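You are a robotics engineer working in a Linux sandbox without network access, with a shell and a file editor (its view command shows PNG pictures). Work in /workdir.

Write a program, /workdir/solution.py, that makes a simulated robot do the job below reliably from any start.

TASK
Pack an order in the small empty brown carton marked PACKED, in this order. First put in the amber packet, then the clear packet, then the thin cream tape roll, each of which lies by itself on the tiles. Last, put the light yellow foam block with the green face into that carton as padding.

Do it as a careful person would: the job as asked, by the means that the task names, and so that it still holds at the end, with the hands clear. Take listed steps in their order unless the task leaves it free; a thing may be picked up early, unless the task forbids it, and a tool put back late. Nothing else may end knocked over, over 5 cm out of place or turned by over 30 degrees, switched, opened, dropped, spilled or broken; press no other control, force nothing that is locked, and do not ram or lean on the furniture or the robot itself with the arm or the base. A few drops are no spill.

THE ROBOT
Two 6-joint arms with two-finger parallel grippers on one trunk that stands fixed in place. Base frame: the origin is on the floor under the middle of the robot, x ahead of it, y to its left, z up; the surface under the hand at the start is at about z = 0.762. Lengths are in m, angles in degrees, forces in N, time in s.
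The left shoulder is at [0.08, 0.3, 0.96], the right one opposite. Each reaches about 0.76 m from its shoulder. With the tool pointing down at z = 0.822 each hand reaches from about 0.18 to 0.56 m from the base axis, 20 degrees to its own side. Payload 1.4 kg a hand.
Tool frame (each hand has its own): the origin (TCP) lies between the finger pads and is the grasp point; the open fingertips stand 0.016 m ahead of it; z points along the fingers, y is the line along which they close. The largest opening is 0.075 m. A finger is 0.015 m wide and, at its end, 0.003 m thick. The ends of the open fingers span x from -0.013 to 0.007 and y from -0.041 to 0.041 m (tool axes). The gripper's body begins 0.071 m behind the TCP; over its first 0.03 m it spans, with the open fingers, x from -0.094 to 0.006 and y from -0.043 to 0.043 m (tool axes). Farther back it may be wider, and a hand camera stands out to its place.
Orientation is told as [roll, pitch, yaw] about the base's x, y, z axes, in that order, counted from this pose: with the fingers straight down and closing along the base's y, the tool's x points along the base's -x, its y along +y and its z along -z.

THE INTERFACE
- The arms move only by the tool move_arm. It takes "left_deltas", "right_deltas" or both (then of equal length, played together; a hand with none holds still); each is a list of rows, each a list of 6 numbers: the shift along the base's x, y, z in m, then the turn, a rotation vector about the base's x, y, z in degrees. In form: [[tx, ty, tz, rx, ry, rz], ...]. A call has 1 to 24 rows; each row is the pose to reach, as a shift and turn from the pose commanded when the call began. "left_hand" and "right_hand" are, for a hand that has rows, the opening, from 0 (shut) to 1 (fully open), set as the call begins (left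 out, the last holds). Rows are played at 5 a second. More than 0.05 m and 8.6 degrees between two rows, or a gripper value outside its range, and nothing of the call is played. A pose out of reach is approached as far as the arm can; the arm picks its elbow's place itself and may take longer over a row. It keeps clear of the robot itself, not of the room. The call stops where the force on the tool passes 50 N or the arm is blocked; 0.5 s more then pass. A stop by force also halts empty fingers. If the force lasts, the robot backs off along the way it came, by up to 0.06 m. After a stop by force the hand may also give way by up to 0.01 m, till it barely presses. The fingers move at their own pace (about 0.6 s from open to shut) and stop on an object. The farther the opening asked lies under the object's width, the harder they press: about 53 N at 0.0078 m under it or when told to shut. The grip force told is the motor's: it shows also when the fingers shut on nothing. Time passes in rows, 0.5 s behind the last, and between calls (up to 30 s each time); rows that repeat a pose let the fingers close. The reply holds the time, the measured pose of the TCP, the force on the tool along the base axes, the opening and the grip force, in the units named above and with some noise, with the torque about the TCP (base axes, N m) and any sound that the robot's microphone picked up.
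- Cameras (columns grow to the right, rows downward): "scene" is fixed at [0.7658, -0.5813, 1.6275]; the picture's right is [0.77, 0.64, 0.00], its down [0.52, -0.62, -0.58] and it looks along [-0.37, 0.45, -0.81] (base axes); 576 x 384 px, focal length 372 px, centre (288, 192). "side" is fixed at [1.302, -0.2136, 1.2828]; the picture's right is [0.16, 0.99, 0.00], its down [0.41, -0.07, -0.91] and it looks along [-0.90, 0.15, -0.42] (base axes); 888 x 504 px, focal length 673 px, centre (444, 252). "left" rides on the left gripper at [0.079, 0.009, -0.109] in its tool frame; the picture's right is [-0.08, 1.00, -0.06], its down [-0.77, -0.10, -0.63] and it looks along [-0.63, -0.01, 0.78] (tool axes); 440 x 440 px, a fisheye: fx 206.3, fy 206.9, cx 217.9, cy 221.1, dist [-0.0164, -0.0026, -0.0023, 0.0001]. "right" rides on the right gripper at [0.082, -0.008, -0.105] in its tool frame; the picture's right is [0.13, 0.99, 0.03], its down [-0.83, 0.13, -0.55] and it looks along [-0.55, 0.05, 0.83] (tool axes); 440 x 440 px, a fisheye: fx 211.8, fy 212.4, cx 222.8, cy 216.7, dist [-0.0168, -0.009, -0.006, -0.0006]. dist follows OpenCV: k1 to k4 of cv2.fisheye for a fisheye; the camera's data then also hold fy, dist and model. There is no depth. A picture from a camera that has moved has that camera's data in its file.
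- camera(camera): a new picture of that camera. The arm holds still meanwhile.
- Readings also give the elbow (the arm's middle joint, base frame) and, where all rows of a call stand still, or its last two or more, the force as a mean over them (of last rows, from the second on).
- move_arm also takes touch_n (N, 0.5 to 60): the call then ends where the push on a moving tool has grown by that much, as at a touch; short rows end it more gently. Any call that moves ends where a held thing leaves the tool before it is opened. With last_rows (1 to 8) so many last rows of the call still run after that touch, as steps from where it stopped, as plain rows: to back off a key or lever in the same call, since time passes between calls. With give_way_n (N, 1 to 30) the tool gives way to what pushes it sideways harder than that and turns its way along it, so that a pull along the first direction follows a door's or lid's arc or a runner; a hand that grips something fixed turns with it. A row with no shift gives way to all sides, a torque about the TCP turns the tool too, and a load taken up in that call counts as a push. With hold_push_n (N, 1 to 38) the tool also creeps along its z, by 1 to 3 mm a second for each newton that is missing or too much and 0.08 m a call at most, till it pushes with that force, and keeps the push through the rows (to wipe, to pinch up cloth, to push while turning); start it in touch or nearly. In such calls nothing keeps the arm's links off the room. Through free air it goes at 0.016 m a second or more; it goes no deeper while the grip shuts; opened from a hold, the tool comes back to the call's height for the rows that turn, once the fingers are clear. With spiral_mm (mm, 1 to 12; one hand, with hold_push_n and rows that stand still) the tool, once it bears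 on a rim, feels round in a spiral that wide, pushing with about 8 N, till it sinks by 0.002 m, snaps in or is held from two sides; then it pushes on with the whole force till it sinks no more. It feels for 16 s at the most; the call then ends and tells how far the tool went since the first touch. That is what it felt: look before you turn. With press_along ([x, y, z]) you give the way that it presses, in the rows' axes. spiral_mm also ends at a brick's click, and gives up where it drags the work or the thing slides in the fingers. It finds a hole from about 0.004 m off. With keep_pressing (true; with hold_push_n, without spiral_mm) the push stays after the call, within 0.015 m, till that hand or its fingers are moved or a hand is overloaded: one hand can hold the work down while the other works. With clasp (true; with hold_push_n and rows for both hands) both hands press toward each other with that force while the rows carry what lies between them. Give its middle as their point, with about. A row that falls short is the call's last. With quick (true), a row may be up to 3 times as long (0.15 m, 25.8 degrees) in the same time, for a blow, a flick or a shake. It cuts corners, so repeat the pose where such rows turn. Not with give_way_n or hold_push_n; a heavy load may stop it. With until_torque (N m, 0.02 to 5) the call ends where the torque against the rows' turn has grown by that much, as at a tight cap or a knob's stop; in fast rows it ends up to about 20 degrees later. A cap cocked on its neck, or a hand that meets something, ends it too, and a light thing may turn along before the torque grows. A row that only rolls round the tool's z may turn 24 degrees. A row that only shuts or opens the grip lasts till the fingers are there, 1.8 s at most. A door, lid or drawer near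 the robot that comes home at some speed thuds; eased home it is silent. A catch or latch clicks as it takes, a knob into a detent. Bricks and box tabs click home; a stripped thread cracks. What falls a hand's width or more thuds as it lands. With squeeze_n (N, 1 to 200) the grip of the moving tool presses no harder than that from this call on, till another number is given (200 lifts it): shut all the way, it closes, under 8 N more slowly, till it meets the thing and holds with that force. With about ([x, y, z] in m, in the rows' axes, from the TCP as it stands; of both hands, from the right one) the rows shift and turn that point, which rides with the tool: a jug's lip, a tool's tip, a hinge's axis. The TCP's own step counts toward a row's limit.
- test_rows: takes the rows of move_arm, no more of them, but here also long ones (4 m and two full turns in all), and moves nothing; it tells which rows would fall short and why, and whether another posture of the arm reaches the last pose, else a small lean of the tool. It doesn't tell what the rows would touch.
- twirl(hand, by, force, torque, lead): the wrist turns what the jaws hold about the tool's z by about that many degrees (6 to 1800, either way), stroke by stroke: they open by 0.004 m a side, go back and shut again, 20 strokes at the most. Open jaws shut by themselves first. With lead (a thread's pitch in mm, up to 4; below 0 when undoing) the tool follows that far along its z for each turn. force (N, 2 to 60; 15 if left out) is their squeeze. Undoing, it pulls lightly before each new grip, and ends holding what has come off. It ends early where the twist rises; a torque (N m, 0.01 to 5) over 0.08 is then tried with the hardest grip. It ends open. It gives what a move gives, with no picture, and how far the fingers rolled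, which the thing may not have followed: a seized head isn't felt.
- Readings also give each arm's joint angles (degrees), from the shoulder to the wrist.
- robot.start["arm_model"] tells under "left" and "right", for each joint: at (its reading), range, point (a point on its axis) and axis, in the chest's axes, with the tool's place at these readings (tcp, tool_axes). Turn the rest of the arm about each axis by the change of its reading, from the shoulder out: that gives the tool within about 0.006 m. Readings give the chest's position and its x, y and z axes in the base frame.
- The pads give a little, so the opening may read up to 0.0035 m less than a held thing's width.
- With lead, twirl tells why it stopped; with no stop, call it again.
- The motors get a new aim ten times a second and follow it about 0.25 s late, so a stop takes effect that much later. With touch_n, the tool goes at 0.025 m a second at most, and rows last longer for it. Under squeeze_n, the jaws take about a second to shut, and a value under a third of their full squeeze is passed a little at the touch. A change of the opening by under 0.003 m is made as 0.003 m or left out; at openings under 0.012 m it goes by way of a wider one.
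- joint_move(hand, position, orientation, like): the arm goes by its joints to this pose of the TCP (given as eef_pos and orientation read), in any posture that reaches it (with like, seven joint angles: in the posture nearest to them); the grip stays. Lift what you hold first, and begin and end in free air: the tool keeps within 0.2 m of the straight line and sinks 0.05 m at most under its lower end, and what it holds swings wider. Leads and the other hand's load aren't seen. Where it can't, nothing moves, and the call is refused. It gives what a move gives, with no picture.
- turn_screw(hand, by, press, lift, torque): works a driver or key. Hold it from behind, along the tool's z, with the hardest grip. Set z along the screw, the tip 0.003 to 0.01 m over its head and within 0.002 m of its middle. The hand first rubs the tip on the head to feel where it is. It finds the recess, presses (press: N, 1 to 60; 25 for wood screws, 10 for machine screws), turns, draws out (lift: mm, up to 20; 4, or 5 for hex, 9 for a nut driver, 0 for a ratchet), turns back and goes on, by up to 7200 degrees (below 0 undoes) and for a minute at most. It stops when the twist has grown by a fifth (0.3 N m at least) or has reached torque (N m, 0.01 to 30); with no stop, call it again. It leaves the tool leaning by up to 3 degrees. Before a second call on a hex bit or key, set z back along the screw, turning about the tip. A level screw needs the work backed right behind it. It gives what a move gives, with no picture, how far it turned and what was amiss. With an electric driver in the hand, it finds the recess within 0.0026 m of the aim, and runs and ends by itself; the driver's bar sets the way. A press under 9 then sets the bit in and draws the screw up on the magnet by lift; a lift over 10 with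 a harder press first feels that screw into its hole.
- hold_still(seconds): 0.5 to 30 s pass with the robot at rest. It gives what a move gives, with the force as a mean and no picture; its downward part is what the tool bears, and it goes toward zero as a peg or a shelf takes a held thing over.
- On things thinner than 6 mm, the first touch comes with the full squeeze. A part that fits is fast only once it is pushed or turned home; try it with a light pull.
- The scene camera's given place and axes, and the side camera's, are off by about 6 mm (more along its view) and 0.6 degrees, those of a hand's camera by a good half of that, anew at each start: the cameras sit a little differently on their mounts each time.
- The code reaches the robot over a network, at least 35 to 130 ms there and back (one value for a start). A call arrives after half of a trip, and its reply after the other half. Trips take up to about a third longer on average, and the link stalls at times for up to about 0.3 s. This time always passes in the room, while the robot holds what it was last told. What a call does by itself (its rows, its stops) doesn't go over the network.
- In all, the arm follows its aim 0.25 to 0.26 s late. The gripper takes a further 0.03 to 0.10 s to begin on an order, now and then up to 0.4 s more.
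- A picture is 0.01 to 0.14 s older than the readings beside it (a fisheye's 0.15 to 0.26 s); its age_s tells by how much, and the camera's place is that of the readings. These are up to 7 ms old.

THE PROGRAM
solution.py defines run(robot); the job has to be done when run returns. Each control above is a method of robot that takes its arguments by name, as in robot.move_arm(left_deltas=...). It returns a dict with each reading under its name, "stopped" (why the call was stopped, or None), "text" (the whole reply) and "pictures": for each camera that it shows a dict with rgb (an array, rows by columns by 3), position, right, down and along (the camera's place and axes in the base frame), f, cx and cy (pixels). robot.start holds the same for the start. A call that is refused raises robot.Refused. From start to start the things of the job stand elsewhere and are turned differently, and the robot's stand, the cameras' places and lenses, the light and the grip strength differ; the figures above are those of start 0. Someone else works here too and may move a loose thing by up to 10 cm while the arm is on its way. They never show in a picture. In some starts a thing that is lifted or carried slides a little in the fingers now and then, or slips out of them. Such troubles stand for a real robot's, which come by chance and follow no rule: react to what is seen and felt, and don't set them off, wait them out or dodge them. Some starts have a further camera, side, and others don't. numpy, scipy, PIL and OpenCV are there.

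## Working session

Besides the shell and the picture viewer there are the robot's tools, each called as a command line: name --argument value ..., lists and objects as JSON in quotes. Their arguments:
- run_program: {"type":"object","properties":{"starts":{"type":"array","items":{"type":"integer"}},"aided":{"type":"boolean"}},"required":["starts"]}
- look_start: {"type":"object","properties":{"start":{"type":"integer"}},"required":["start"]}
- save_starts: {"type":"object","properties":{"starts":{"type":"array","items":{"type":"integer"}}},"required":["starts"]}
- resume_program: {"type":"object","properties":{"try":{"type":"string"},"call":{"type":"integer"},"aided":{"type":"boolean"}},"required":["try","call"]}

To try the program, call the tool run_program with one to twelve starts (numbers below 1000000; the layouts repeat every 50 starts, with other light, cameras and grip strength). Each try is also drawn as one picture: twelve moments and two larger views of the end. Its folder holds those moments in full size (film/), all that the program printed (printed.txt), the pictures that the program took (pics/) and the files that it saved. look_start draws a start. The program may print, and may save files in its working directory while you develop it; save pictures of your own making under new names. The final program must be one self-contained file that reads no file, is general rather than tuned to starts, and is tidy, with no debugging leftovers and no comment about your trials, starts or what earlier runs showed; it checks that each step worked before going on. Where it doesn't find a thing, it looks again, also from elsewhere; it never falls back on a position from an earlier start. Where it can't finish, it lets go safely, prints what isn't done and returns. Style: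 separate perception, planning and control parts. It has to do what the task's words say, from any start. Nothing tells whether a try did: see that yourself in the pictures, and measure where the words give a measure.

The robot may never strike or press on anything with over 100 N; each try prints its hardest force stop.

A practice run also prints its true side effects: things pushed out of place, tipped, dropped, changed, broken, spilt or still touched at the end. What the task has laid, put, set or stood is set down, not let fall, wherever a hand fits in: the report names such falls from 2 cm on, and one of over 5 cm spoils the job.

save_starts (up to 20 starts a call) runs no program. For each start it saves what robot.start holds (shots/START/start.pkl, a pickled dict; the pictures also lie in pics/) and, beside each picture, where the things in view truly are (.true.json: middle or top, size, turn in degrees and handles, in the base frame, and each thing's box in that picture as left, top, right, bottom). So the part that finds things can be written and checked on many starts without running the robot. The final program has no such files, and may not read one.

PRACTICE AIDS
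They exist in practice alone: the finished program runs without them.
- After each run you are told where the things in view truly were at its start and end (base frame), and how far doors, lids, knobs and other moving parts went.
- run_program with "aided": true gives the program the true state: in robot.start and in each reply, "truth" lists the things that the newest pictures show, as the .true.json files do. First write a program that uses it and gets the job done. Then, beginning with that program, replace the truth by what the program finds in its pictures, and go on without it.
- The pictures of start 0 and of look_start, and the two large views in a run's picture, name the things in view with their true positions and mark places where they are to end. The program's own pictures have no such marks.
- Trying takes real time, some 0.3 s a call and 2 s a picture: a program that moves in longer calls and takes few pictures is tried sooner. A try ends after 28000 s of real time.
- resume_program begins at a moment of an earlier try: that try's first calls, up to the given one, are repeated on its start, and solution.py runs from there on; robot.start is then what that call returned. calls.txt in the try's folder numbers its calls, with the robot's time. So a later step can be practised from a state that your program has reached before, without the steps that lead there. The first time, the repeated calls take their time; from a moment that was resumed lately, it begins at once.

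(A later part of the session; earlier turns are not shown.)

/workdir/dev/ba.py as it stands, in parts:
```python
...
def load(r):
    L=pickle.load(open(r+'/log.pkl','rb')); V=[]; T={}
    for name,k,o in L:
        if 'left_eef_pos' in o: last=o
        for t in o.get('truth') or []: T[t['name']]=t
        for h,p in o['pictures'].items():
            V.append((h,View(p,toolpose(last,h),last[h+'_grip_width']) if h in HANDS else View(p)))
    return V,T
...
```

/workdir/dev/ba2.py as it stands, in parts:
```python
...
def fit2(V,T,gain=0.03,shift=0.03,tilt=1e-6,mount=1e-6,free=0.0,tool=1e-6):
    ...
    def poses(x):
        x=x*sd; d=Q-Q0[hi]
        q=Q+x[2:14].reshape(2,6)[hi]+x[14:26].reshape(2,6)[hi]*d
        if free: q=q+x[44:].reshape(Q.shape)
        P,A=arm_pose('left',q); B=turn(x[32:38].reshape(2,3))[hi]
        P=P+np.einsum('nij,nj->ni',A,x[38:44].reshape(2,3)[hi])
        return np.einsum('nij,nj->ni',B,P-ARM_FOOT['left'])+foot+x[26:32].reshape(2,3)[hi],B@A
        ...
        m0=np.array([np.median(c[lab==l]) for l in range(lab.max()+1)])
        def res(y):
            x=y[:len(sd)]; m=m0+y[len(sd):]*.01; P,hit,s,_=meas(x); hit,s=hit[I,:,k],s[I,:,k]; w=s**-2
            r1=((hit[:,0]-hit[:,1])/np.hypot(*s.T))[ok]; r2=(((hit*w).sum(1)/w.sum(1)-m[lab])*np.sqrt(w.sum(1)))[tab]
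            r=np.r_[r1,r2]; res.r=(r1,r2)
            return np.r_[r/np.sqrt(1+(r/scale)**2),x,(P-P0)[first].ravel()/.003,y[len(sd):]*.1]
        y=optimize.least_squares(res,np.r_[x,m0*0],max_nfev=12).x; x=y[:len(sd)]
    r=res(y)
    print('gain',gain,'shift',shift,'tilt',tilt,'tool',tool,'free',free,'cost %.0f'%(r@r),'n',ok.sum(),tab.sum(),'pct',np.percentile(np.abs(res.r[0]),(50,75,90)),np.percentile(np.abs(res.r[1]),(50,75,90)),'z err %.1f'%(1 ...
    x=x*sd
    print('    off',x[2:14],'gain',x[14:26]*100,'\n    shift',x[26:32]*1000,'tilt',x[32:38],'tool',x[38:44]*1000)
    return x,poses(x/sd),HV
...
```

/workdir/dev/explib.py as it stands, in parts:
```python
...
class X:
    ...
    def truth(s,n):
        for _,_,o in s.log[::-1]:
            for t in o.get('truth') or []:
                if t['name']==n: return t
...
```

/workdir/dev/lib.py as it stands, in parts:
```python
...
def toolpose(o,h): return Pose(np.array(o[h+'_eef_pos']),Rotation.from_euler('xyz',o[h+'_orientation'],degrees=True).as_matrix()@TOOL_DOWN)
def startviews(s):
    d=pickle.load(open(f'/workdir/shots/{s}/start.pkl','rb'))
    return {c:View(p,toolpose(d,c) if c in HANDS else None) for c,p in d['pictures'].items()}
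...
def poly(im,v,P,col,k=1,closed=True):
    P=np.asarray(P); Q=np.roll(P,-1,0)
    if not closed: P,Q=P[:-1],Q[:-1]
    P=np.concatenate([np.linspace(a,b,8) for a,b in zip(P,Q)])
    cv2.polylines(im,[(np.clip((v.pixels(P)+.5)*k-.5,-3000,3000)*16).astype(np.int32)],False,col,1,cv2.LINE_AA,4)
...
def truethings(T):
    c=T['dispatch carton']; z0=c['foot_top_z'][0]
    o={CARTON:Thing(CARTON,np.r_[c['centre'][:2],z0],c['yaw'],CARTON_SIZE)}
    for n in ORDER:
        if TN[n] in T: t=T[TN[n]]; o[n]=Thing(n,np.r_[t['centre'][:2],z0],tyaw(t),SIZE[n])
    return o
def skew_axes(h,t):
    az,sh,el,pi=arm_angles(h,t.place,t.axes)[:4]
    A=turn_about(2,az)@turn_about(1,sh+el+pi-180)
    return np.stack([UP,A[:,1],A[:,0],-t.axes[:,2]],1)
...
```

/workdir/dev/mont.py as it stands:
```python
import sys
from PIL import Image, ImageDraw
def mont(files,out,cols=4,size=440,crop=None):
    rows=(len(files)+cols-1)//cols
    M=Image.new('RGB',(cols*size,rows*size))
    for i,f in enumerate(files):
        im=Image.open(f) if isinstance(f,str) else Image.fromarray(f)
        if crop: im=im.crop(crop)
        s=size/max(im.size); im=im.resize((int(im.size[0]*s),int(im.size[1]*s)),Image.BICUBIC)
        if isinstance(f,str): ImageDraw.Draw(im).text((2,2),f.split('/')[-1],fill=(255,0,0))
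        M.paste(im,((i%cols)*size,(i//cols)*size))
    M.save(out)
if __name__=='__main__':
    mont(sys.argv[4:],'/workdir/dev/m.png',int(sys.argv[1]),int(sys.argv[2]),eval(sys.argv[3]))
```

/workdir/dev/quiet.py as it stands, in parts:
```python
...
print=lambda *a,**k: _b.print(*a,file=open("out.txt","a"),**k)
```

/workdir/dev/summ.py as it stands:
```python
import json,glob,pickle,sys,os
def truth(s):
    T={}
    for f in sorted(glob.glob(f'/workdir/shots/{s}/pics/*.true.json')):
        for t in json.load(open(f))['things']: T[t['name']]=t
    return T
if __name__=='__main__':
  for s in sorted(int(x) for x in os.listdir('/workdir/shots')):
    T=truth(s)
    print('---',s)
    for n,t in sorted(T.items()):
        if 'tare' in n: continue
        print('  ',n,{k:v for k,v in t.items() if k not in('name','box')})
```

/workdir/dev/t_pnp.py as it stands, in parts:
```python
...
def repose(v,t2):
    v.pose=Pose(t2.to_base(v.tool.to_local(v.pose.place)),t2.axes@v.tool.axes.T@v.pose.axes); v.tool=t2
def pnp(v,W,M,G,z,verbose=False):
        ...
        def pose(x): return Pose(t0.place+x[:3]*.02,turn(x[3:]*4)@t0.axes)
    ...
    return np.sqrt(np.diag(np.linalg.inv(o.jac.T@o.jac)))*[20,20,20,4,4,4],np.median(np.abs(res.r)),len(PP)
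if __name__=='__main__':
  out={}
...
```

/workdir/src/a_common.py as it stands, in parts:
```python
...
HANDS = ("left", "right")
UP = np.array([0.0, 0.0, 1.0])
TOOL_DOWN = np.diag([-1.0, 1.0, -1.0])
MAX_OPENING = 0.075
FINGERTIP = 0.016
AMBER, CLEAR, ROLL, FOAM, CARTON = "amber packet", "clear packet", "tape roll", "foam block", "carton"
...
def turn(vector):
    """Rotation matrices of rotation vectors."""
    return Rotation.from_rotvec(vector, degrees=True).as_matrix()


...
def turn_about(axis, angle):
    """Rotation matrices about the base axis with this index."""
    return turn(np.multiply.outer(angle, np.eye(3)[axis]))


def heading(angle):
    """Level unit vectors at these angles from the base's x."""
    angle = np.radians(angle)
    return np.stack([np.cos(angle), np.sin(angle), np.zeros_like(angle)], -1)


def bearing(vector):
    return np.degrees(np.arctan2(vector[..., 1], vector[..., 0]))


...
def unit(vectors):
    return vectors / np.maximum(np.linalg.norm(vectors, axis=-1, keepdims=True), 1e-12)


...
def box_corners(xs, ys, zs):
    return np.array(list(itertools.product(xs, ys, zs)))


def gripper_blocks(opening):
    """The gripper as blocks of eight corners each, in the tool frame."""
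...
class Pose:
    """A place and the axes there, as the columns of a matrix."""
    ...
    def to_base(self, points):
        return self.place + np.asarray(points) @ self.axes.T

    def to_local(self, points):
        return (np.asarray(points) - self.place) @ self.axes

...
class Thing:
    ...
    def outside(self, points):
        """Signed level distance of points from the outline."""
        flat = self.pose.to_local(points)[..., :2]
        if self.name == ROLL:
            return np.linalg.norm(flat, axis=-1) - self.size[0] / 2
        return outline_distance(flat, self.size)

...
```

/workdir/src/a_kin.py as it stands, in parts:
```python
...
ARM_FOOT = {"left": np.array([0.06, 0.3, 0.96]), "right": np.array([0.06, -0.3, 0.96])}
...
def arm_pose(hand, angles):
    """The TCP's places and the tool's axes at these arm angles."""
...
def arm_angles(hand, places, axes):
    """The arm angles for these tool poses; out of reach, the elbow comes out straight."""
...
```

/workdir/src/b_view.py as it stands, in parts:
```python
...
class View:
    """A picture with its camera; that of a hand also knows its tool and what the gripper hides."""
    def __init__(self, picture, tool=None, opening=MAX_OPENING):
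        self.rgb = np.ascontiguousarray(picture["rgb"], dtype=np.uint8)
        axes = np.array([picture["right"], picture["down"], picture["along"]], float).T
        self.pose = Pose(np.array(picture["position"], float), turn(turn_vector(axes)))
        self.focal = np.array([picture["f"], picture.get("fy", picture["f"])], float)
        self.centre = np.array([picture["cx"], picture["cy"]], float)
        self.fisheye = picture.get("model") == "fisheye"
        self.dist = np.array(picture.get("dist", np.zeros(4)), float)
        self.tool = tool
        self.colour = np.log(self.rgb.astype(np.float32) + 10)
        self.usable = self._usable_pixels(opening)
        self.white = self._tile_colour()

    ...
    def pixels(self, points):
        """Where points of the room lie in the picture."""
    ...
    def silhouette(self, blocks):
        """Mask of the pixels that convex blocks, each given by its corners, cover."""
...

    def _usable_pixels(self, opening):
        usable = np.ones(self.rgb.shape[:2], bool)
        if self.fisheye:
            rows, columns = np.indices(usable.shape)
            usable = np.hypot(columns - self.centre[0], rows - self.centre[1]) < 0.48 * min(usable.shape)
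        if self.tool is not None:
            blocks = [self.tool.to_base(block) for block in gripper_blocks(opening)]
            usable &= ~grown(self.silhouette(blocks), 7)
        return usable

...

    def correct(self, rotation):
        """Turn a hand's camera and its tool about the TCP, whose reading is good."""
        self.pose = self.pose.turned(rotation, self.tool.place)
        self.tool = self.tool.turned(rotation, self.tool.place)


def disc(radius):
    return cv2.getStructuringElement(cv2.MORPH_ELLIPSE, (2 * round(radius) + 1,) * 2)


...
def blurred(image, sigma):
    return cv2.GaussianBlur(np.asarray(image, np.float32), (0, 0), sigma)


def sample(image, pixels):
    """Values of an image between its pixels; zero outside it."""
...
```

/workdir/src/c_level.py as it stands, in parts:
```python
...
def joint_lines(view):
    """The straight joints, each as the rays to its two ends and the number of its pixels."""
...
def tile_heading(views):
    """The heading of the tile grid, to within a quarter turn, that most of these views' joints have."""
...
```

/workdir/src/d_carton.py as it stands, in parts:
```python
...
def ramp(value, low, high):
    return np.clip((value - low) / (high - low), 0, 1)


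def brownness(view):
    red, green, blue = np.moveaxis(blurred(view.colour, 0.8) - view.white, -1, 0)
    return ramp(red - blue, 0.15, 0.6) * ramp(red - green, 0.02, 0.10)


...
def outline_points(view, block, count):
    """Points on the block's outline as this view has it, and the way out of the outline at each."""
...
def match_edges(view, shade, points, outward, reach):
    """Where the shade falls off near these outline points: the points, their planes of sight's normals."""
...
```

```bash
cd /workdir/dev && cat > t_joint.py <<'E'
from t_pnp import *
def gather(r):
    V,T=load(r); W=truethings(T); z=W[CARTON].place[2]
    x,(P,A),HV,M,P0=fit(V,T,.03,1e-6)
    yaw=tile_heading([v for h,v in V if h not in HANDS][:2])+x[0]; G=turn_about(2,yaw)
    reads=[v.tool for h,v in HV]; O=[]; Ln=[]
    for i,((h,v),p,a) in enumerate(zip(HV,P,A)):
        repose(v,Pose(p,a)); pnp(v,W,M,G,z); t=v.tool
        br=brownness(v); c=blurred(v.colour,.8)-v.white
        yel=ramp((c[...,0]+c[...,1])/2-c[...,2],.03,.25); sp=ramp(c[...,1]-c[...,2],.1,.5)
        rim=heading(np.arange(0,360,20.)); rp=W[ROLL].place+rim*.0465; s=v.pose.place-rp; rp=rp+UP*.014*(np.sum(s*rim,-1)<0)[:,None]
        ro=unit(np.cross(np.cross(UP,rim),s)); ro*=np.sign(np.sum(ro*rim,-1))[:,None]
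        for sh,(p,o) in ((br,outline_points(v,W[CARTON],6)),(sp,outline_points(v,W[FOAM],2)),(yel,(rp,ro))):
            f,n=match_edges(v,sh,p,o,.003); O+=[(i,a,b) for a,b in zip(p[f],n@t.axes)]
        for e,n in joint_lines(v):
            if e[:,2].max()>-.25: continue
            hit=(v.pose.place+e*(z-v.pose.place[2])/e[:,2:])@G
            for l,(k,cc,_) in enumerate(M):
                if np.abs(hit[:,k]-cc).max()<.03 and hit[:,0].max()>.4: Ln+=[(i,l,k,ee@t.axes) for ee in e]
    return dict(O=O,Ln=Ln,M=M,yaw=yaw,z=z,H=[h for h,v in HV],reads=[(r.place,r.axes) for r in reads],cam=[v.tool.to_local(v.pose.place) for h,v in HV])
if not os.path.exists('joint.pkl'): pickle.dump({s:gather(f'../runs/004_start{s}') for s in (6,11,10)},open('joint.pkl','wb'))
D=pickle.load(open('joint.pkl','rb'))
def jfit(d,off=8,shift=0,gain=0,tilt=0,tool=.003,mount=.4,play=0,verbose=False):
    hi=np.array([HANDS.index(h) for h in d['H']]); Q=np.array([arm_angles(h,*r) for h,r in zip(d['H'],d['reads'])]); cam=np.array(d['cam'])
    first=[np.flatnonzero(hi==k)[0] for k in(0,1)]; Q0=Q[first]; foot=np.array([ARM_FOOT[h] for h in d['H']]); P0=np.array([r[0] for r in d['reads']])
    S=Q*0
    for k in (0,1): S[np.flatnonzero(hi==k)[1:]]=np.tanh(np.diff(Q[hi==k],axis=0))
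    oi,OP,ON=map(np.array,zip(*d['O'])); li,ll,lk,LE=map(np.array,zip(*d['Ln'])); m0=np.array([m[1] for m in d['M']])
    one=np.r_[np.ones(6)*off,np.full(3,shift),np.ones(6)*gain,np.full(3,tilt),np.full(3,tool),np.full(3,mount),np.full(6,play)]; n=len(one)
    sd=np.r_[one,one,1.,np.full(len(m0),.05)]; act=sd>0
    def res(y):
        x=sd*0; x[act]=y*sd[act]; X=x[:2*n].reshape(2,n)[hi]; res.x=x
        P,A=arm_pose('left',Q+X[:,:6]+X[:,9:15]*(Q-Q0[hi])+X[:,24:30]*S); B=turn(X[:,15:18])
        P=np.einsum('nij,nj->ni',B,P-ARM_FOOT['left'])+foot+X[:,6:9]; A=B@A; res.P=P
        C=P+np.einsum('nij,nj->ni',A,cam+X[:,18:21]); A=A@turn(X[:,21:24])
        r1=np.sum(unit(OP-C[oi])*np.einsum('nij,nj->ni',A[oi],ON),-1)*210
        G=turn_about(2,d['yaw']+x[2*n]).T; pt=G[lk]*(m0+x[2*n+1:])[ll,None]+UP*d['z']
        r2=np.sum(unit(np.cross(pt-C[li],G[1-lk]))*np.einsum('nij,nj->ni',A[li],LE),-1)*210
        res.r=r1,r2; r=np.r_[r1,r2*1.5]
        return np.r_[r/(1+(r/2)**2)**.25,y]
    o=optimize.least_squares(res,np.zeros(act.sum()),max_nfev=30); res(o.x)
    print('shift',shift,'gain',gain,'tilt',tilt,'play',play,'cost %.0f'%(2*o.cost),[np.percentile(np.abs(r),(50,75,90)) for r in res.r])
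    for k in (0,1):
        x=res.x[k*n:(k+1)*n]; print('     off',x[:6],'sh',(x[6:9]*1000).round(),*(['g',x[9:15]*100] if np.any(gain) else []),*(['tilt',x[15:18]] if tilt else []),*(['play',x[24:]] if play else []),'cam',x[18:21]*1000,x[21:24],'e0',((res.P-P0)[first[k]]*1000).round())
if __name__=='__main__':
  for s,d in D.items():
    print('=====',s); jfit(d); jfit(d,shift=.05); jfit(d,shift=.05,gain=.02); jfit(d,shift=.05,gain=.02,tilt=2,play=.3)
E
python3 t_joint.py
```

```text
gain 0.03 quad 1e-06 free 0.0 cost 332 n 208 140 pct [0.5 1.2 3.3] [0.8 1.7 6.3] z err -1.5
gain 0.03 quad 1e-06 free 0.0 cost 171 n 157 99 pct [0.3 0.6 1.5] [0.5 1.6 3.9] z err -6.0
gain 0.03 quad 1e-06 free 0.0 cost 302 n 185 116 pct [0.4 1.  2.1] [0.9 3.  9.6] z err -8.5
===== 6
shift 0 gain 0 tilt 0 play 0 cost 4074 [array([1.5, 2.5, 4.2]), array([1.2, 1.9, 2.9])]
     off [-0.1 -1.4  1.8 -4.4  1.   1.9] sh [0. 0. 0.] cam [ 9.3  2.1 -7.7] [ 0.1 -1.  -0.1] e0 [11.  1. -1.]
     off [-0.  -0.5  0.2 -1.   0.3 -3.5] sh [0. 0. 0.] cam [ 5.8 -1.8  0.6] [ 0.1 -1.2  0.1] e0 [4. 3. 1.]
shift 0.05 gain 0 tilt 0 play 0 cost 2465 [array([1.1, 1.9, 2.8]), array([0.6, 1.2, 2. ])]
     off [ 0.5  1.1  3.  -9.2  0.9  1.6] sh [-28.   9.  31.] cam [ 4.2  3.3 -6.5] [ 0.1  0.3 -0.1] e0 [-7. 14.  8.]
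     off [-0.2  0.1  0.1 -2.5  0.5 -3.2] sh [-11.  -3.   5.] cam [ 2.8 -2.6  0.9] [-0.1 -0.5  0.1] e0 [-1.  0.  3.]
shift 0.05 gain 0.02 tilt 0 play 0 cost 2289 [array([1. , 1.7, 2.5]), array([0.6, 1.2, 2.1])]
     off [ 0.8  1.  -1.  -4.1  0.9  1.6] sh [-24.   8.  15.] g [ 1.8  3.2  2.7 -1.  -0.3 -0.4] cam [ 4.9  3.8 -3.7] [ 0.1  0.3 -0.1] e0 [-2. 15. 10.]
     off [-0.1 -0.3 -0.2 -1.9  0.5 -3.3] sh [-11.  -3.   2.] g [-0.5  1.3  0.6 -0.2 -0.4 -0.1] cam [ 1.8 -2.2  2. ] [-0.  -0.3  0.1] e0 [-2.  0.  3.]
shift 0.05 gain 0.02 tilt 2 play 0.3 cost 2080 [array([1. , 1.6, 2.5]), array([0.5, 1.1, 2. ])]
     off [ 1.2 -0.9 -0.9 -3.3  0.5  1.3] sh [-23.   3.   9.] g [ 1.8  4.9  3.7 -0.1 -0.7  0.1] tilt [1.1 0.7 0.1] play [-0.   0.1  0.1 -0.2  0.2 -0.3] cam [ 4.4  5.4 -5.4] [ 0.4  0.4 -0.2] e0 [-4. 13. 11.]
     off [-0.2 -0.  -0.  -2.2  0.4 -3.1] sh [-12.  -1.   1.] g [ 0.1  1.5  0.7  0.9 -0.8 -0.1] tilt [ 0.1 -0.2 -0. ] play [-0.1 -0.1 -0.1 -0.2  0.1 -0. ] cam [ 2.6 -2.7  0.3] [-0.1 -0.5  0.1] e0 [-2.  1.  1.]
===== 11
shift 0 gain 0 tilt 0 play 0 cost 1778 [array([0.9, 1.6, 2.2]), array([0.6, 1.1, 1.7])]
     off [ 0.  -0.5  0.5  0.   1.2  5.3] sh [0. 0. 0.] cam [ 3.5 -1.7 -5.1] [ 0.1 -0.6  0. ] e0 [-2. -0.  1.]
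     off [ 0.   0.3 -0.7  0.7 -0.6 -7.6] sh [0. 0. 0.] cam [-3.3 -4.1  0.8] [-0.6 -0.6  0.2] e0 [1. 4. 1.]
shift 0.05 gain 0 tilt 0 play 0 cost 1449 [array([0.8, 1.4, 2.1]), array([0.4, 0.7, 1.2])]
     off [-0.4 -0.2 -0.1  0.2  0.8  5.5] sh [ 0.  7. -1.] cam [ 3.4 -2.8 -4.6] [-0.2 -0.5  0.1] e0 [0. 3. 0.]
     off [ 0.2  0.5 -0.6 -0.2 -0.2 -7.7] sh [-4. -6.  1.] cam [-4.6 -2.6  0.7] [-0.3 -0.3  0.1] e0 [-0.  1.  0.]
shift 0.05 gain 0.02 tilt 0 play 0 cost 1407 [array([0.8, 1.3, 2.1]), array([0.3, 0.7, 1.1])]
     off [-0.5  0.3 -2.5  2.4  0.9  5.5] sh [-1.  8. -7.] g [-0.2  0.8  1.  -1.  -0.1 -0.1] cam [ 3.1 -2.8 -1.9] [-0.2 -0.5  0.1] e0 [2. 3. 2.]
     off [ 0.3  0.5 -1.3  0.5 -0.2 -7.7] sh [-5. -6. -2.] g [-0.3  0.9  0.7 -0.2  0.3  0. ] cam [-5.2 -2.3  0.7] [-0.2 -0.2  0.1] e0 [-1.  1. -0.]
shift 0.05 gain 0.02 tilt 2 play 0.3 cost 1252 [array([0.7, 1.2, 1.9]), array([0.2, 0.5, 0.8])]
     off [-0.4  0.1 -1.7  1.9  0.9  5.7] sh [-1.  8. -7.] g [ 0.7  1.8  1.6 -0.3 -0.2 -0.1] tilt [ 0.1 -0.3 -0. ] play [-0.2 -0.1 -0.1 -0.1 -0.   0. ] cam [ 3.1 -2.5 -3.2] [-0.1 -0.5  0.1] e0 [1. 4. 1.]
     off [ 0.1  1.  -1.6  0.5 -0.1 -7.7] sh [-7. -5. -2.] g [0.2 1.1 1.  0.  0.6 0. ] tilt [-0.2 -0.3  0. ] play [-0.1 -0.   0.  -0.  -0.1  0. ] cam [-4.9 -2.7  0.3] [-0.3 -0.2  0.1] e0 [-1.  0. -0.]
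===== 10
shift 0 gain 0 tilt 0 play 0 cost 4014 [array([1.1, 2. , 4.5]), array([0.9, 2.2, 4.3])]
     off [  0.4   6.3 -12.   14.7   0.1   0.9] sh [0. 0. 0.] cam [ 1.8  5.1 -5.8] [ 0.4  0.3 -0.2] e0 [-6.  2. 20.]
     off [-0.1 -0.2 -0.1  0.   0.4 -2.3] sh [0. 0. 0.] cam [-1.3  0.   3.9] [-0.2 -0.5 -0. ] e0 [1. 2. 2.]
shift 0.05 gain 0 tilt 0 play 0 cost 3487 [array([1., 2., 4.]), array([0.8, 2.5, 4.7])]
     off [ -0.7   0.6 -14.5  22.8   0.3   1.5] sh [ 33.  -3. -60.] cam [ 3.3  4.1 -9.2] [ 0.6 -0.6 -0.1] e0 [ 9. -8.  8.]
     off [-0.1 -0.2 -0.5  0.2  0.6 -2.4] sh [-1. -2. -3.] cam [-2.5  0.9  3.1] [-0.  -0.2 -0. ] e0 [1. 1. 1.]
shift 0.05 gain 0.02 tilt 0 play 0 cost 2700 [array([0.8, 1.6, 2.8]), array([0.7, 1.7, 4.7])]
     off [ -2.3   5.7 -12.   13.7  -0.9   1.5] sh [ 12.  13. -21.] g [ -7.5 -11.1  -7.6  -0.8  -0.3   0.1] cam [  2.7   1.3 -10.4] [ 0.3 -0.9 -0. ] e0 [10. -5.  0.]
     off [ 0.1  0.2 -2.2  1.7  0.5 -2.5] sh [-3. -2. -5.] g [-0.5  1.2  1.  -0.8 -0.3 -0. ] cam [-3.8  1.1  5.5] [ 0.  0. -0.] e0 [2. 1. 3.]
shift 0.05 gain 0.02 tilt 2 play 0.3 cost 2189 [array([0.7, 1.4, 2.4]), array([0.5, 1.6, 3.4])]
     off [ -3.4   5.8 -13.4  16.9   0.4   3.1] sh [ 21.  17. -39.] g [-5.9 -8.7 -6.1 -2.1 -6.3  0.2] tilt [-2.3 -1.  -0.2] play [-0.  -0.1 -0.4  0.1  0.9 -0.5] cam [-1.5 -0.  -6.1] [-0.2 -0.3 -0. ] e0 [14. -7. -2.]
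     off [-0.2  0.8 -2.   1.3  0.7 -2.3] sh [-4. -1. -4.] g [-0.   0.8  0.8 -0.8 -0.7  0.1] tilt [-0.4 -0.5 -0. ] play [-0.1 -0.   0.   0.   0.  -0.1] cam [-4.   0.9  4.3] [-0. -0. -0.] e0 [1. 1. 2.]
```

```bash
cd /workdir/dev && cat > t_tip.py <<'E'
from lib import *
tiles=[]
for s in range(6):
    V=startviews(s)
    for h in HANDS:
        v=V[h]; k=4; im=cv2.resize((255*(v.rgb/255.)**.6).astype(np.uint8),None,fx=k,fy=k,interpolation=cv2.INTER_CUBIC)
        for side in (-1,1):
            poly(im,v,v.tool.to_base([[.007,side*.0375,.016],[.007,side*.0405,.016],[-.013,side*.0405,.016],[-.013,side*.0375,.016]]),(255,0,0),k)
            c=(v.pixels(v.tool.to_base([0,side*.039,.016]))*k).astype(int)
            tiles.append(im[c[1]-60:c[1]+180,c[0]-100:c[0]+100])
cv2.imwrite('m.png',np.vstack([np.hstack(tiles[i:i+8]) for i in (0,8,16)])[...,::-1])
for s in range(20):
    d=pickle.load(open(f'/workdir/shots/{s}/start.pkl','rb')); print(s,d['left_eef_pos'],d['right_eef_pos'],truth(s)['dispatch carton']['foot_top_z'],end=' | ')
E
python3 t_tip.py
```

```text
0 [0.3964, 0.3002, 0.8842] [0.3965, -0.3025, 0.8841] [0.762, 0.862] | 1 [0.3972, 0.3, 0.8851] [0.3966, -0.2992, 0.8843] [0.766, 0.866] | 2 [0.3975, 0.2988, 0.8856] [0.3986, -0.3011, 0.8844] [0.755, 0.855] | 3 [0.3975, 0.301, 0.8858] [0.3972, -0.301, 0.8845] [0.758, 0.858] | 4 [0.398, 0.2992, 0.8852] [0.3964, -0.2992, 0.8843] [0.766, 0.866] | 5 [0.3976, 0.3022, 0.8844] [0.3971, -0.2999, 0.8841] [0.768, 0.868] | 6 [0.3973, 0.3011, 0.8933] [0.3955, -0.3027, 0.8843] [0.756, 0.856] | 7 [0.3942, 0.3006, 0.8866] [0.3932, -0.2995, 0.8841] [0.759, 0.859] | 8 [0.3986, 0.3, 0.8851] [0.397, -0.2997, 0.8845] [0.768, 0.868] | 9 [0.3972, 0.2976, 0.8847] [0.3971, -0.3027, 0.8842] [0.769, 0.869] | 10 [0.3969, 0.2985, 0.8844] [0.3969,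 -0.3027, 0.8846] [0.756, 0.856] | 11 [0.3971, 0.2989, 0.8856] [0.3969, -0.2997, 0.884] [0.766, 0.866] | 12 [0.3968, 0.2987, 0.8853] [0.3977, -0.2993, 0.8844] [0.769, 0.869] | 13 [0.3978, 0.3015, 0.8853] [0.3963, -0.3004, 0.8842] [0.751, 0.851] | 14 [0.3972, 0.2991, 0.8858] [0.397, -0.3006, 0.8848] [0.761, 0.861] | 15 [0.3974, 0.2976, 0.8854] [0.3981, -0.3, 0.8845] [0.751, 0.851] | 16 [0.3991, 0.2968, 0.8848] [0.3975, -0.3029, 0.8861] [0.769, 0.869] | 17 [0.3969, 0.299, 0.8855] [0.3973, -0.3033, 0.8843] [0.752, 0.852] | 18 [0.3987, 0.3007, 0.8847] [0.3965, -0.3001, 0.8847] [0.763, 0.863] | 19 [0.3982, 0.3013, 0.8852] [0.3981, -0.3001, 0.8842] [0.754, 0.854] | 
```

View /workdir/dev/m.png

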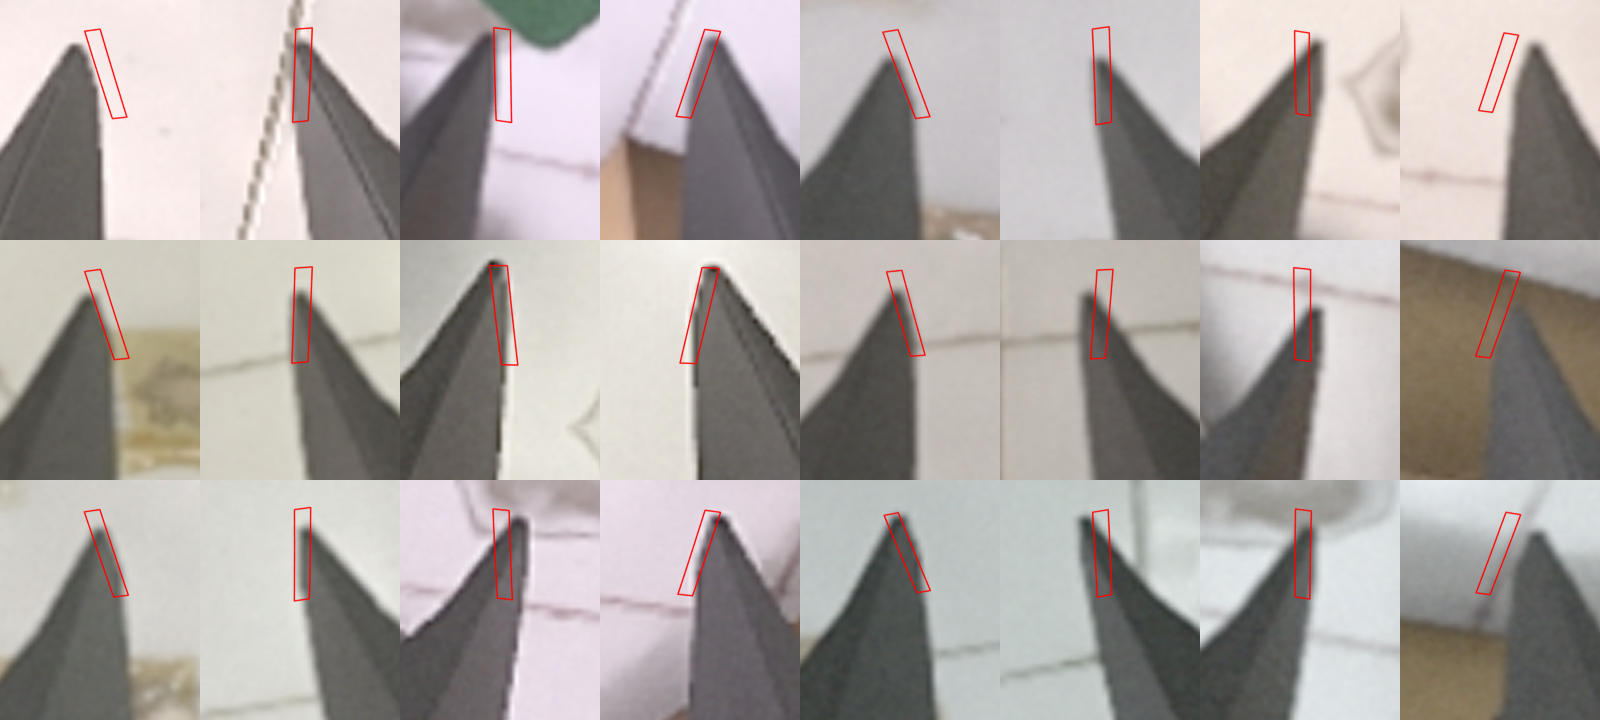

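```bash
cd /workdir && mkdir -p old && cp -r src old/src1 && cp dev/lib.py old/lib1.py && cat > src/a_kin.py <<'E'
# ---- The arm's kinematics. Its angles: azimuth, shoulder, elbow, wrist pitch, wrist side, roll ----

SHOULDER_OFFSET, UPPER_ARM, FOREARM, WRIST_LINK = 0.02, 0.264, 0.2523, 0.074
STRAIGHT_ELBOW = 13.75
WRIST_IN_TOOL = np.array([-0.044, 0.0, -0.1663])
ANGLE_RANGE = np.array([[-120, -40, 30, -84, -60, -114], [120, 110, 165, 85, 60, 114]])


def tool_axes(azimuth, lean, side, roll):
    """Axes of a tool that leans outward along the azimuth, then sideways, and is then rolled."""
    return turn_about(2, azimuth) @ turn_about(1, -lean) @ turn_about(0, side) @ turn_about(2, roll) @ TOOL_DOWN


@dataclass(frozen=True, eq=False)
class Linkage:
    """An arm whose joints stand at their motors' angles plus the offsets."""
    foot: np.ndarray
    offsets: np.ndarray = field(default_factory=lambda: np.zeros(6))

    def azimuth(self, places):
        return bearing(places - self.foot)

    def joints(self, angles):
        """The places of shoulder, elbow and the two wrist motors at these motor angles."""
        azimuth, shoulder, elbow, pitch = np.moveaxis(angles + self.offsets, -1, 0)[:4]
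        slopes = [np.full_like(shoulder, 90), shoulder, shoulder + elbow - STRAIGHT_ELBOW, shoulder + elbow + pitch]
        slopes = np.radians(np.stack(slopes, -1))[..., None]
        ways = np.sin(slopes) * heading(azimuth)[..., None, :] + np.cos(slopes) * UP
        return self.foot + np.cumsum(ways * np.array([[SHOULDER_OFFSET], [UPPER_ARM], [FOREARM], [WRIST_LINK]]), -2)

    def poses(self, angles):
        """The TCP's places and the tool's axes at these motor angles."""
        azimuth, shoulder, elbow, pitch, side, roll = np.moveaxis(angles + self.offsets, -1, 0)
        axes = tool_axes(azimuth, 180 - shoulder - elbow - pitch, side, roll)
        return self.joints(angles)[..., -1, :] - axes @ WRIST_IN_TOOL, axes

    def angles(self, places, axes):
        """The motor angles for these tool poses; out of reach, the elbow comes out straight."""
        wrist = places + axes @ WRIST_IN_TOOL - self.foot
        azimuth = bearing(wrist)
        local = turn_about(2, -azimuth) @ axes @ TOOL_DOWN
        slope = np.pi + np.arctan2(local[..., 0, 2], local[..., 2, 2])
        side = -np.arcsin(np.clip(local[..., 1, 2], -1, 1))
        roll = np.arctan2(local[..., 1, 0], local[..., 1, 1])
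        out = np.linalg.norm(wrist[..., :2], axis=-1) - SHOULDER_OFFSET - WRIST_LINK * np.sin(slope)
        up = wrist[..., 2] - WRIST_LINK * np.cos(slope)
        stretch = (out ** 2 + up ** 2 - UPPER_ARM ** 2 - FOREARM ** 2) / (2 * UPPER_ARM * FOREARM)
        bend = np.arccos(np.clip(stretch, -1, 1))
        shoulder = np.arctan2(out, up) - np.arctan2(FOREARM * np.sin(bend), UPPER_ARM + FOREARM * np.cos(bend))
        elbow = bend + np.radians(STRAIGHT_ELBOW)
        angles = [azimuth, *np.degrees([shoulder, elbow, slope - shoulder - elbow, side, roll])]
        return np.stack(angles, -1) - self.offsets

    def spare(self, places, axes):
        """Degrees left to the nearest end of a joint's working range; below zero, out of reach."""
        angles = self.angles(places, axes)
        return np.minimum(angles - ANGLE_RANGE[0], ANGLE_RANGE[1] - angles).min(-1)

    def spine(self, tool):
        """Points along the arm from its foot to the fingers."""
        joints = self.joints(self.angles(tool.place, tool.axes))
        return np.array([self.foot - 0.06 * UP, *joints, *tool.to_base([[-0.04, 0, -0.07], [0, 0, -0.03]])])


AS_READ = {"left": Linkage(np.array([0.06, 0.3, 0.96])), "right": Linkage(np.array([0.06, -0.3, 0.96]))}


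E
python3 - <<'E'
import re
s=open('/workdir/src/b_view.py').read()
old=s[s.index("    def correct(self, rotation):"):s.index("def disc(radius)")]
s=s.replace(old,'''    def correct(self, tool, mount_shift):
        """Move a hand's camera along with its tool to the tool's true pose, and shift it on its mount."""
        place = tool.to_base(self.tool.to_local(self.pose.place) + mount_shift)
        self.pose = Pose(place, tool.axes @ self.tool.axes.T @ self.pose.axes)
        self.tool = tool
        self.usable = self._usable_pixels(4)


''')
s=s.replace("self.tool = tool\n        self.colour","self.tool, self.opening = tool, opening\n        self.colour").replace("self._usable_pixels(opening)","self._usable_pixels(8)").replace("def _usable_pixels(self, opening)","def _usable_pixels(self, margin)").replace("gripper_blocks(opening)]","gripper_blocks(self.opening)]").replace("self.silhouette(blocks), 7)","self.silhouette(blocks), margin)")
open('/workdir/src/b_view.py','w').write(s)
s=open('/workdir/src/c_level.py').read()
s+='''# ---- What an arm's readings are off by ----

class Calibration:
    """Finds the skew of a wrist from the tile joints, and its camera's seat from the fingertips."""

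    SKEW_SPREAD = np.array([4.0, 1.5, 4.0])
    SKEW_TO_OFFSETS = np.array([[0, 0, -0.5, 1.5, 0, 0], [0, 0, 0, 0, 1, 0], [0, 0, 0, 0, 0, 1]])
    MOUNT_SPREAD = 0.0035

    def __init__(self, hand, home, grid_heading):
        self.as_read = self.linkage = AS_READ[hand]
        self.home = self.as_read.angles(home.place, home.axes)
        self.directions = turn_about(2, grid_heading).T
        self.lines = []
        self.mount_shifts = box_corners(*[np.arange(-0.009, 0.0091, 0.00075)] * 3)
        self.finger_contrasts = []
        self.mount_shift = np.zeros(3)

    def learn(self, view):
        """Take in a view from well above the table, placed as the motors read it."""
        angles = self.as_read.angles(view.tool.place, view.tool.axes)
        self.lines += [(angles, ends @ view.tool.axes, count) for ends, count in joint_lines(view)]
        if self.lines:
            offsets = self._fit_skew() @ self.SKEW_TO_OFFSETS
            drift = self.as_read.poses(self.home + offsets)[0] - self.as_read.poses(self.home)[0]
            self.linkage = Linkage(self.as_read.foot - drift, offsets)
        if view.opening > MAX_OPENING - 0.002 and len(self.finger_contrasts) < 4:
            self.finger_contrasts.append(self._finger_contrast(view))
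            unlikely = np.sum((self.mount_shifts / self.MOUNT_SPREAD) ** 2, -1)
            self.mount_shift = self.mount_shifts[np.argmax(np.mean(self.finger_contrasts, 0) - 0.003 * unlikely)]

    def true_pose(self, reading):
        return Pose(*self.linkage.poses(self.as_read.angles(reading.place, reading.axes)))

    def readings(self, places, axes):
        """What the motors read at these true poses."""
        return self.as_read.poses(self.linkage.angles(places, axes))

    def _fit_skew(self):
        """The wrist's pitch, side and roll errors at which most lines run along the room's axes."""
        angles, ends, counts = map(np.array, zip(*self.lines))
        noise = np.hypot(0.017 / np.sqrt(counts), 0.003)

        def cost(skews, tolerance):
            axes = self.as_read.poses((angles + (skews @ self.SKEW_TO_OFFSETS)[:, None]).reshape(-1, 6))[1]
            directions = self.directions @ axes.reshape(len(skews), -1, 3, 3)
            planes = unit(np.cross(ends.mean(1)[:, None], directions))
            misses = (np.abs(np.sum(planes * ends[:, :1], -1)).min(-1) / noise) ** 2
            return np.sum(misses / (1 + misses / tolerance ** 2), -1) + np.sum((skews / self.SKEW_SPREAD) ** 2, -1)

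        skews = box_corners(np.arange(-12, 13, 1.5), np.arange(-6, 7, 1.5), np.arange(-12, 13, 1.5))
        best = skews[cost(skews, 3.5).argmin()]
        for step in (0.6, 0.15):
            skews = best + step * box_corners(*[range(-3, 4)] * 3)
            best = skews[cost(skews, 2.0).argmin()]
        return best

    def _finger_contrast(self, view):
        """For each mount shift, how much darker the picture is inside the fingertips' outline than outside."""
        shares = np.linspace(0.0, 1.0, 8)[:, None]
        tip, back, pad = np.array([[0.003, 0.0015, FINGERTIP], [0.005, 0.0125, -0.014], [-0.014, 0.0, -0.002]])
        edges = np.concatenate([tip + shares * (back - tip), tip + shares * (pad - tip)])
        outward = np.repeat([[0.0005, 0.0015, 0.0], [0.0, -0.0015, 0.0]], len(shares), axis=0)
        edges, outward = np.vstack([edges + outward / 2, [tip] * 4]), np.vstack([outward, [[0.002, 0, 0]] * 4])
        grey, contrast = view.colour.mean(-1), []
        for side in (-1, 1):
            outer, inner = ((edges + way * outward + (0, view.opening / 2, 0)) * (1, side, 1) for way in (1, -1))
            outer, inner = (sample(grey, view.pixels(view.tool.to_base(points - self.mount_shifts[:, None])))
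                            for points in (outer, inner))
            contrast.append(np.clip(outer - inner, -0.2, 0.8).mean(-1))
        return np.mean(contrast, 0)


'''
open('/workdir/src/c_level.py','w').write(s)
s=open('/workdir/dev/lib.py').read()
s=s[:s.index('def skew_axes')]
s+='''def logviews(r):
    L=pickle.load(open(r+'/log.pkl','rb')); T={}
    for i,(name,k,o) in enumerate(L):
        if 'left_eef_pos' in o: last=o
        for t in o.get('truth') or []: T[t['name']]=t
        for h,p in o['pictures'].items():
            yield i,h,(View(p,toolpose(last,h),last[h+'_grip_width']) if h in HANDS else View(p)),dict(T)
def runviews(r,nlearn=4):
    V=list(logviews(r)); yaw=tile_heading([v for i,h,v,T in V if i==0 and h not in HANDS])
    for hand in HANDS:
        HV=[v for i,h,v,T in V if h==hand]; C=Calibration(hand,HV[0].tool,yaw)
        for v in ([HV[0]]+[v for v in HV if v.tool.place[2]>.95])[:nlearn]: C.learn(v)
        for v in HV: v.correct(C.true_pose(v.tool),C.mount_shift)
    return V
def grid(tiles,cols,out='/workdir/dev/m.png'):
    H=max(t.shape[0] for t in tiles); W=max(t.shape[1] for t in tiles); M=np.zeros((H*-(-len(tiles)//cols),W*cols,3),np.uint8)
    for i,t in enumerate(tiles): M[i//cols*H:i//cols*H+t.shape[0],i%cols*W:i%cols*W+t.shape[1]]=t if t.ndim==3 else t[...,None]
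    cv2.imwrite(out,M[...,::-1])
def label(im,s,at=(2,12),col=(255,0,0)):
    im=np.ascontiguousarray(im); cv2.putText(im,s,tuple(int(a) for a in at),0,.42,col,1,cv2.LINE_AA); return im
'''
open('/workdir/dev/lib.py','w').write(s)
E
cd dev && cat > t_cal.py <<'E'
from lib import *
MS=[]
for s in range(20):
    V=startviews(s); y=tile_heading([V['scene'],V['side']]); print(s,'heading %.1f scene %.1f side %.1f'%(y,tile_heading([V['scene']]),tile_heading([V['side']])),end=' ')
    for h in HANDS:
        t0=time.time(); C=Calibration(h,V[h].tool,y); C.learn(V[h]); MS.append(C.mount_shift*1000); print(h[0],C.linkage.offsets[3:]/[1.5,1,1],MS[-1],'%.2f'%C.finger_contrasts[0].max(),end=' ')
    print('%.1fs'%(time.time()-t0))
print(np.mean(MS,0),np.std(MS,0))
D=pickle.load(open('pnp.pkl','rb'))
for s in (6,11,10):
    r=f'../runs/004_start{s}'; V=list(logviews(r)); y=tile_heading([v for i,h,v,T in V if i==0 and h not in HANDS])
    for hand in HANDS:
        HV=[v for i,h,v,T in V if h==hand]; C=Calibration(hand,HV[0].tool,y); print(s,hand,end=' ')
        for i,v in enumerate(HV):
            C.learn(v)
            if i in(0,1,2,4,16): print(C.linkage.offsets[3:]/[1.5,1,1],end=' ')
        print('mount',C.mount_shift*1000)
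E
python3 t_cal.py
```

```text
0 heading -4.6 scene -4.6 side -4.6 l [-1.5 -0.6  5.6] [-2.2  1.5  3. ] 0.60 r [-1.8 -0.3  0.9] [-3.7  1.5  3. ] 0.55 0.3s
1 heading 0.8 scene 0.6 side 1.2 l [ 0.6 -1.4  2. ] [3.  0.8 0. ] 0.60 r [-0.2 -0.8 -2. ] [-3.  -4.5  2.3] 0.60 0.3s
2 heading 7.2 scene 7.2 side 7.0 l [-0.1  0.  -0.6] [2.3 0.8 0. ] 0.58 r [ 1.8 -0.6 -0.6] [-2.2  0.  -1.5] 0.58 0.3s
3 heading -2.2 scene -2.4 side -2.2 l [-0.1  1.4 -2.7] [ 5.3  2.3 -5.2] 0.61 r [0.9 0.2 2.2] [ 2.3 -3.   5.3] 0.35 0.3s
4 heading -1.8 scene -1.6 side -2.0 l [ 2.4  0.8 -2.4] [ 2.3 -0.7 -1.5] 0.59 r [-1.8  0.4  0.1] [ 1.5 -2.2 -5.2] 0.62 0.3s
5 heading -0.4 scene -0.4 side -0.2 l [ 1.8 -0.4 -1.5] [ 3.   1.5 -8.2] 0.61 r [-0.3 -0.8  2.2] [-3.  -2.2  5.3] 0.53 0.3s
6 heading -1.6 scene -1.6 side -1.6 l [-5.1  1.1  2.4] [ 3.  3. -9.] 0.60 r [-3.   0.4 -3.1] [ 1.5 -1.5  0. ] 0.53 0.3s
7 heading -7.2 scene -7.2 side -7.2 l [-2.2 -0.1  2.4] [ 1.5 -2.2  0. ] 0.60 r [-4.  -0.5 -1.4] [-6.7  1.5 -0.7] 0.53 0.3s
8 heading -5.6 scene -5.4 side -6.2 l [ 3.9 -0.1  0.9] [ 0.  -2.2 -4.5] 0.59 r [-0.9  1.8  2.2] [ 1.5 -0.7 -3. ] 0.52 0.3s
9 heading -3.6 scene -3.4 side -3.8 l [-0.6  1.9  0.8] [-1.5 -1.5 -2.2] 0.57 r [-1.1 -0.4 -0.1] [-2.2  0.   0.8] 0.54 0.3s
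10 heading -4.4 scene -4.0 side -5.0 l [ 7.5 -0.6  1.5] [ 1.5 -0.7 -7.5] 0.58 r [-2.4 -1.5 -3.8] [-5.2  0.8  3. ] 0.36 0.3s
11 heading -1.8 scene -1.4 side -2.0 l [-0.9  0.8  5.2] [ 0.  -2.2 -3. ] 0.59 r [ 0.   0.6 -6.8] [-2.2 -1.5  2.3] 0.39 0.3s
12 heading -0.8 scene -1.0 side -0.6 l [-0.9  0.   0.1] [ 5.3 -2.2 -6.7] 0.56 r [0.9 0.3 1.4] [-1.5  1.5 -3. ] 0.55 0.3s
13 heading -0.2 scene -0.2 side 0.0 l [ 1.5 -1.8 -1.1] [-0.7  0.8 -7.5] 0.60 r [ 0.4 -1.4  5.4] [-1.5  0.8  0.8] 0.51 0.3s
14 heading -0.2 scene 0.2 side -0.6 l [-0.3  2.2 -2.2] [-5.2  3.8  0. ] 0.58 r [-0.2 -1.7 -2.7] [ 2.3  0.  -1.5] 0.53 0.3s
15 heading 5.6 scene 5.2 side 5.8 l [-1.1  0.9 -2.7] [-1.5  0.   3. ] 0.57 r [ 2.7 -1.6  0.6] [ 4.5 -3.  -3.7] 0.58 0.3s
16 heading -1.0 scene -1.6 side -0.2 l [ 3.8 -0.6 -1.5] [ 0.8  1.5 -6. ] 0.58 r [ 4.7 -0.9  2.1] [ 2.3 -1.5 -6. ] 0.43 0.3s
17 heading -2.8 scene -2.8 side -2.8 l [ 0.   1.6 -1.4] [-3.   1.5 -0.7] 0.59 r [ 0.4 -0.   0.9] [-3.7  2.3  0. ] 0.54 0.3s
18 heading 4.4 scene 4.8 side 4.0 l [ 2.2  0.6 -2. ] [-0.7 -2.2  0. ] 0.53 r [-1.1 -0.8  0.1] [-0.7 -0.7  0. ] 0.42 0.3s
19 heading 1.8 scene 1.4 side 2.2 l [ 0.9 -1.2  1.6] [ 0.  -1.5  0. ] 0.57 r [ 0.9 -0.6  4.5] [-4.5  0.8  5.3] 0.52 0.3s
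[-0.3 -0.3 -1.3] [2.9 1.8 3.8]
6 left [-5.1  1.1  2.4] [-5.1  1.2  2.4] [-5.1  1.2  2.5] [-5.1  1.2  2.5] [-4.8  1.6  2.7] mount [ 3.  3. -9.]
6 right [-3.   0.4 -3.1] [-3.9  0.3 -3.3] [-2.9  0.6 -3. ] [-3.   0.4 -3. ] [-3.   0.4 -3. ] mount [ 1.5 -1.5  0. ]
11 left [-0.9  0.8  5.2] [-0.9  0.6  5.2] [-0.6  0.8  5.2] [-0.6  0.8  5.2] [-0.6  0.9  5.2] mount [ 0.  -2.2 -3. ]
11 right [ 0.   0.6 -6.8] [-0.6  0.1 -7.2] [-0.8  0.  -7.2] [-0.8  0.  -7.2] [-0.8  0.  -7.3] mount [-2.2 -1.5  3. ]
10 left [ 7.5 -0.6  1.5] [ 7.7 -0.8  1.5] [ 7.8 -0.6  1.5] [ 7.8 -0.6  1.5] [ 8.2 -1.1  1.2] mount [ 1.5 -0.7 -7.5]
10 right [-2.4 -1.5 -3.8] [-0.9  0.4 -2.5] [-0.9  0.4 -2.5] [-0.6  0.4 -2.5] [-0.6  0.6 -2.4] mount [-4.5  0.8  3.8]
```

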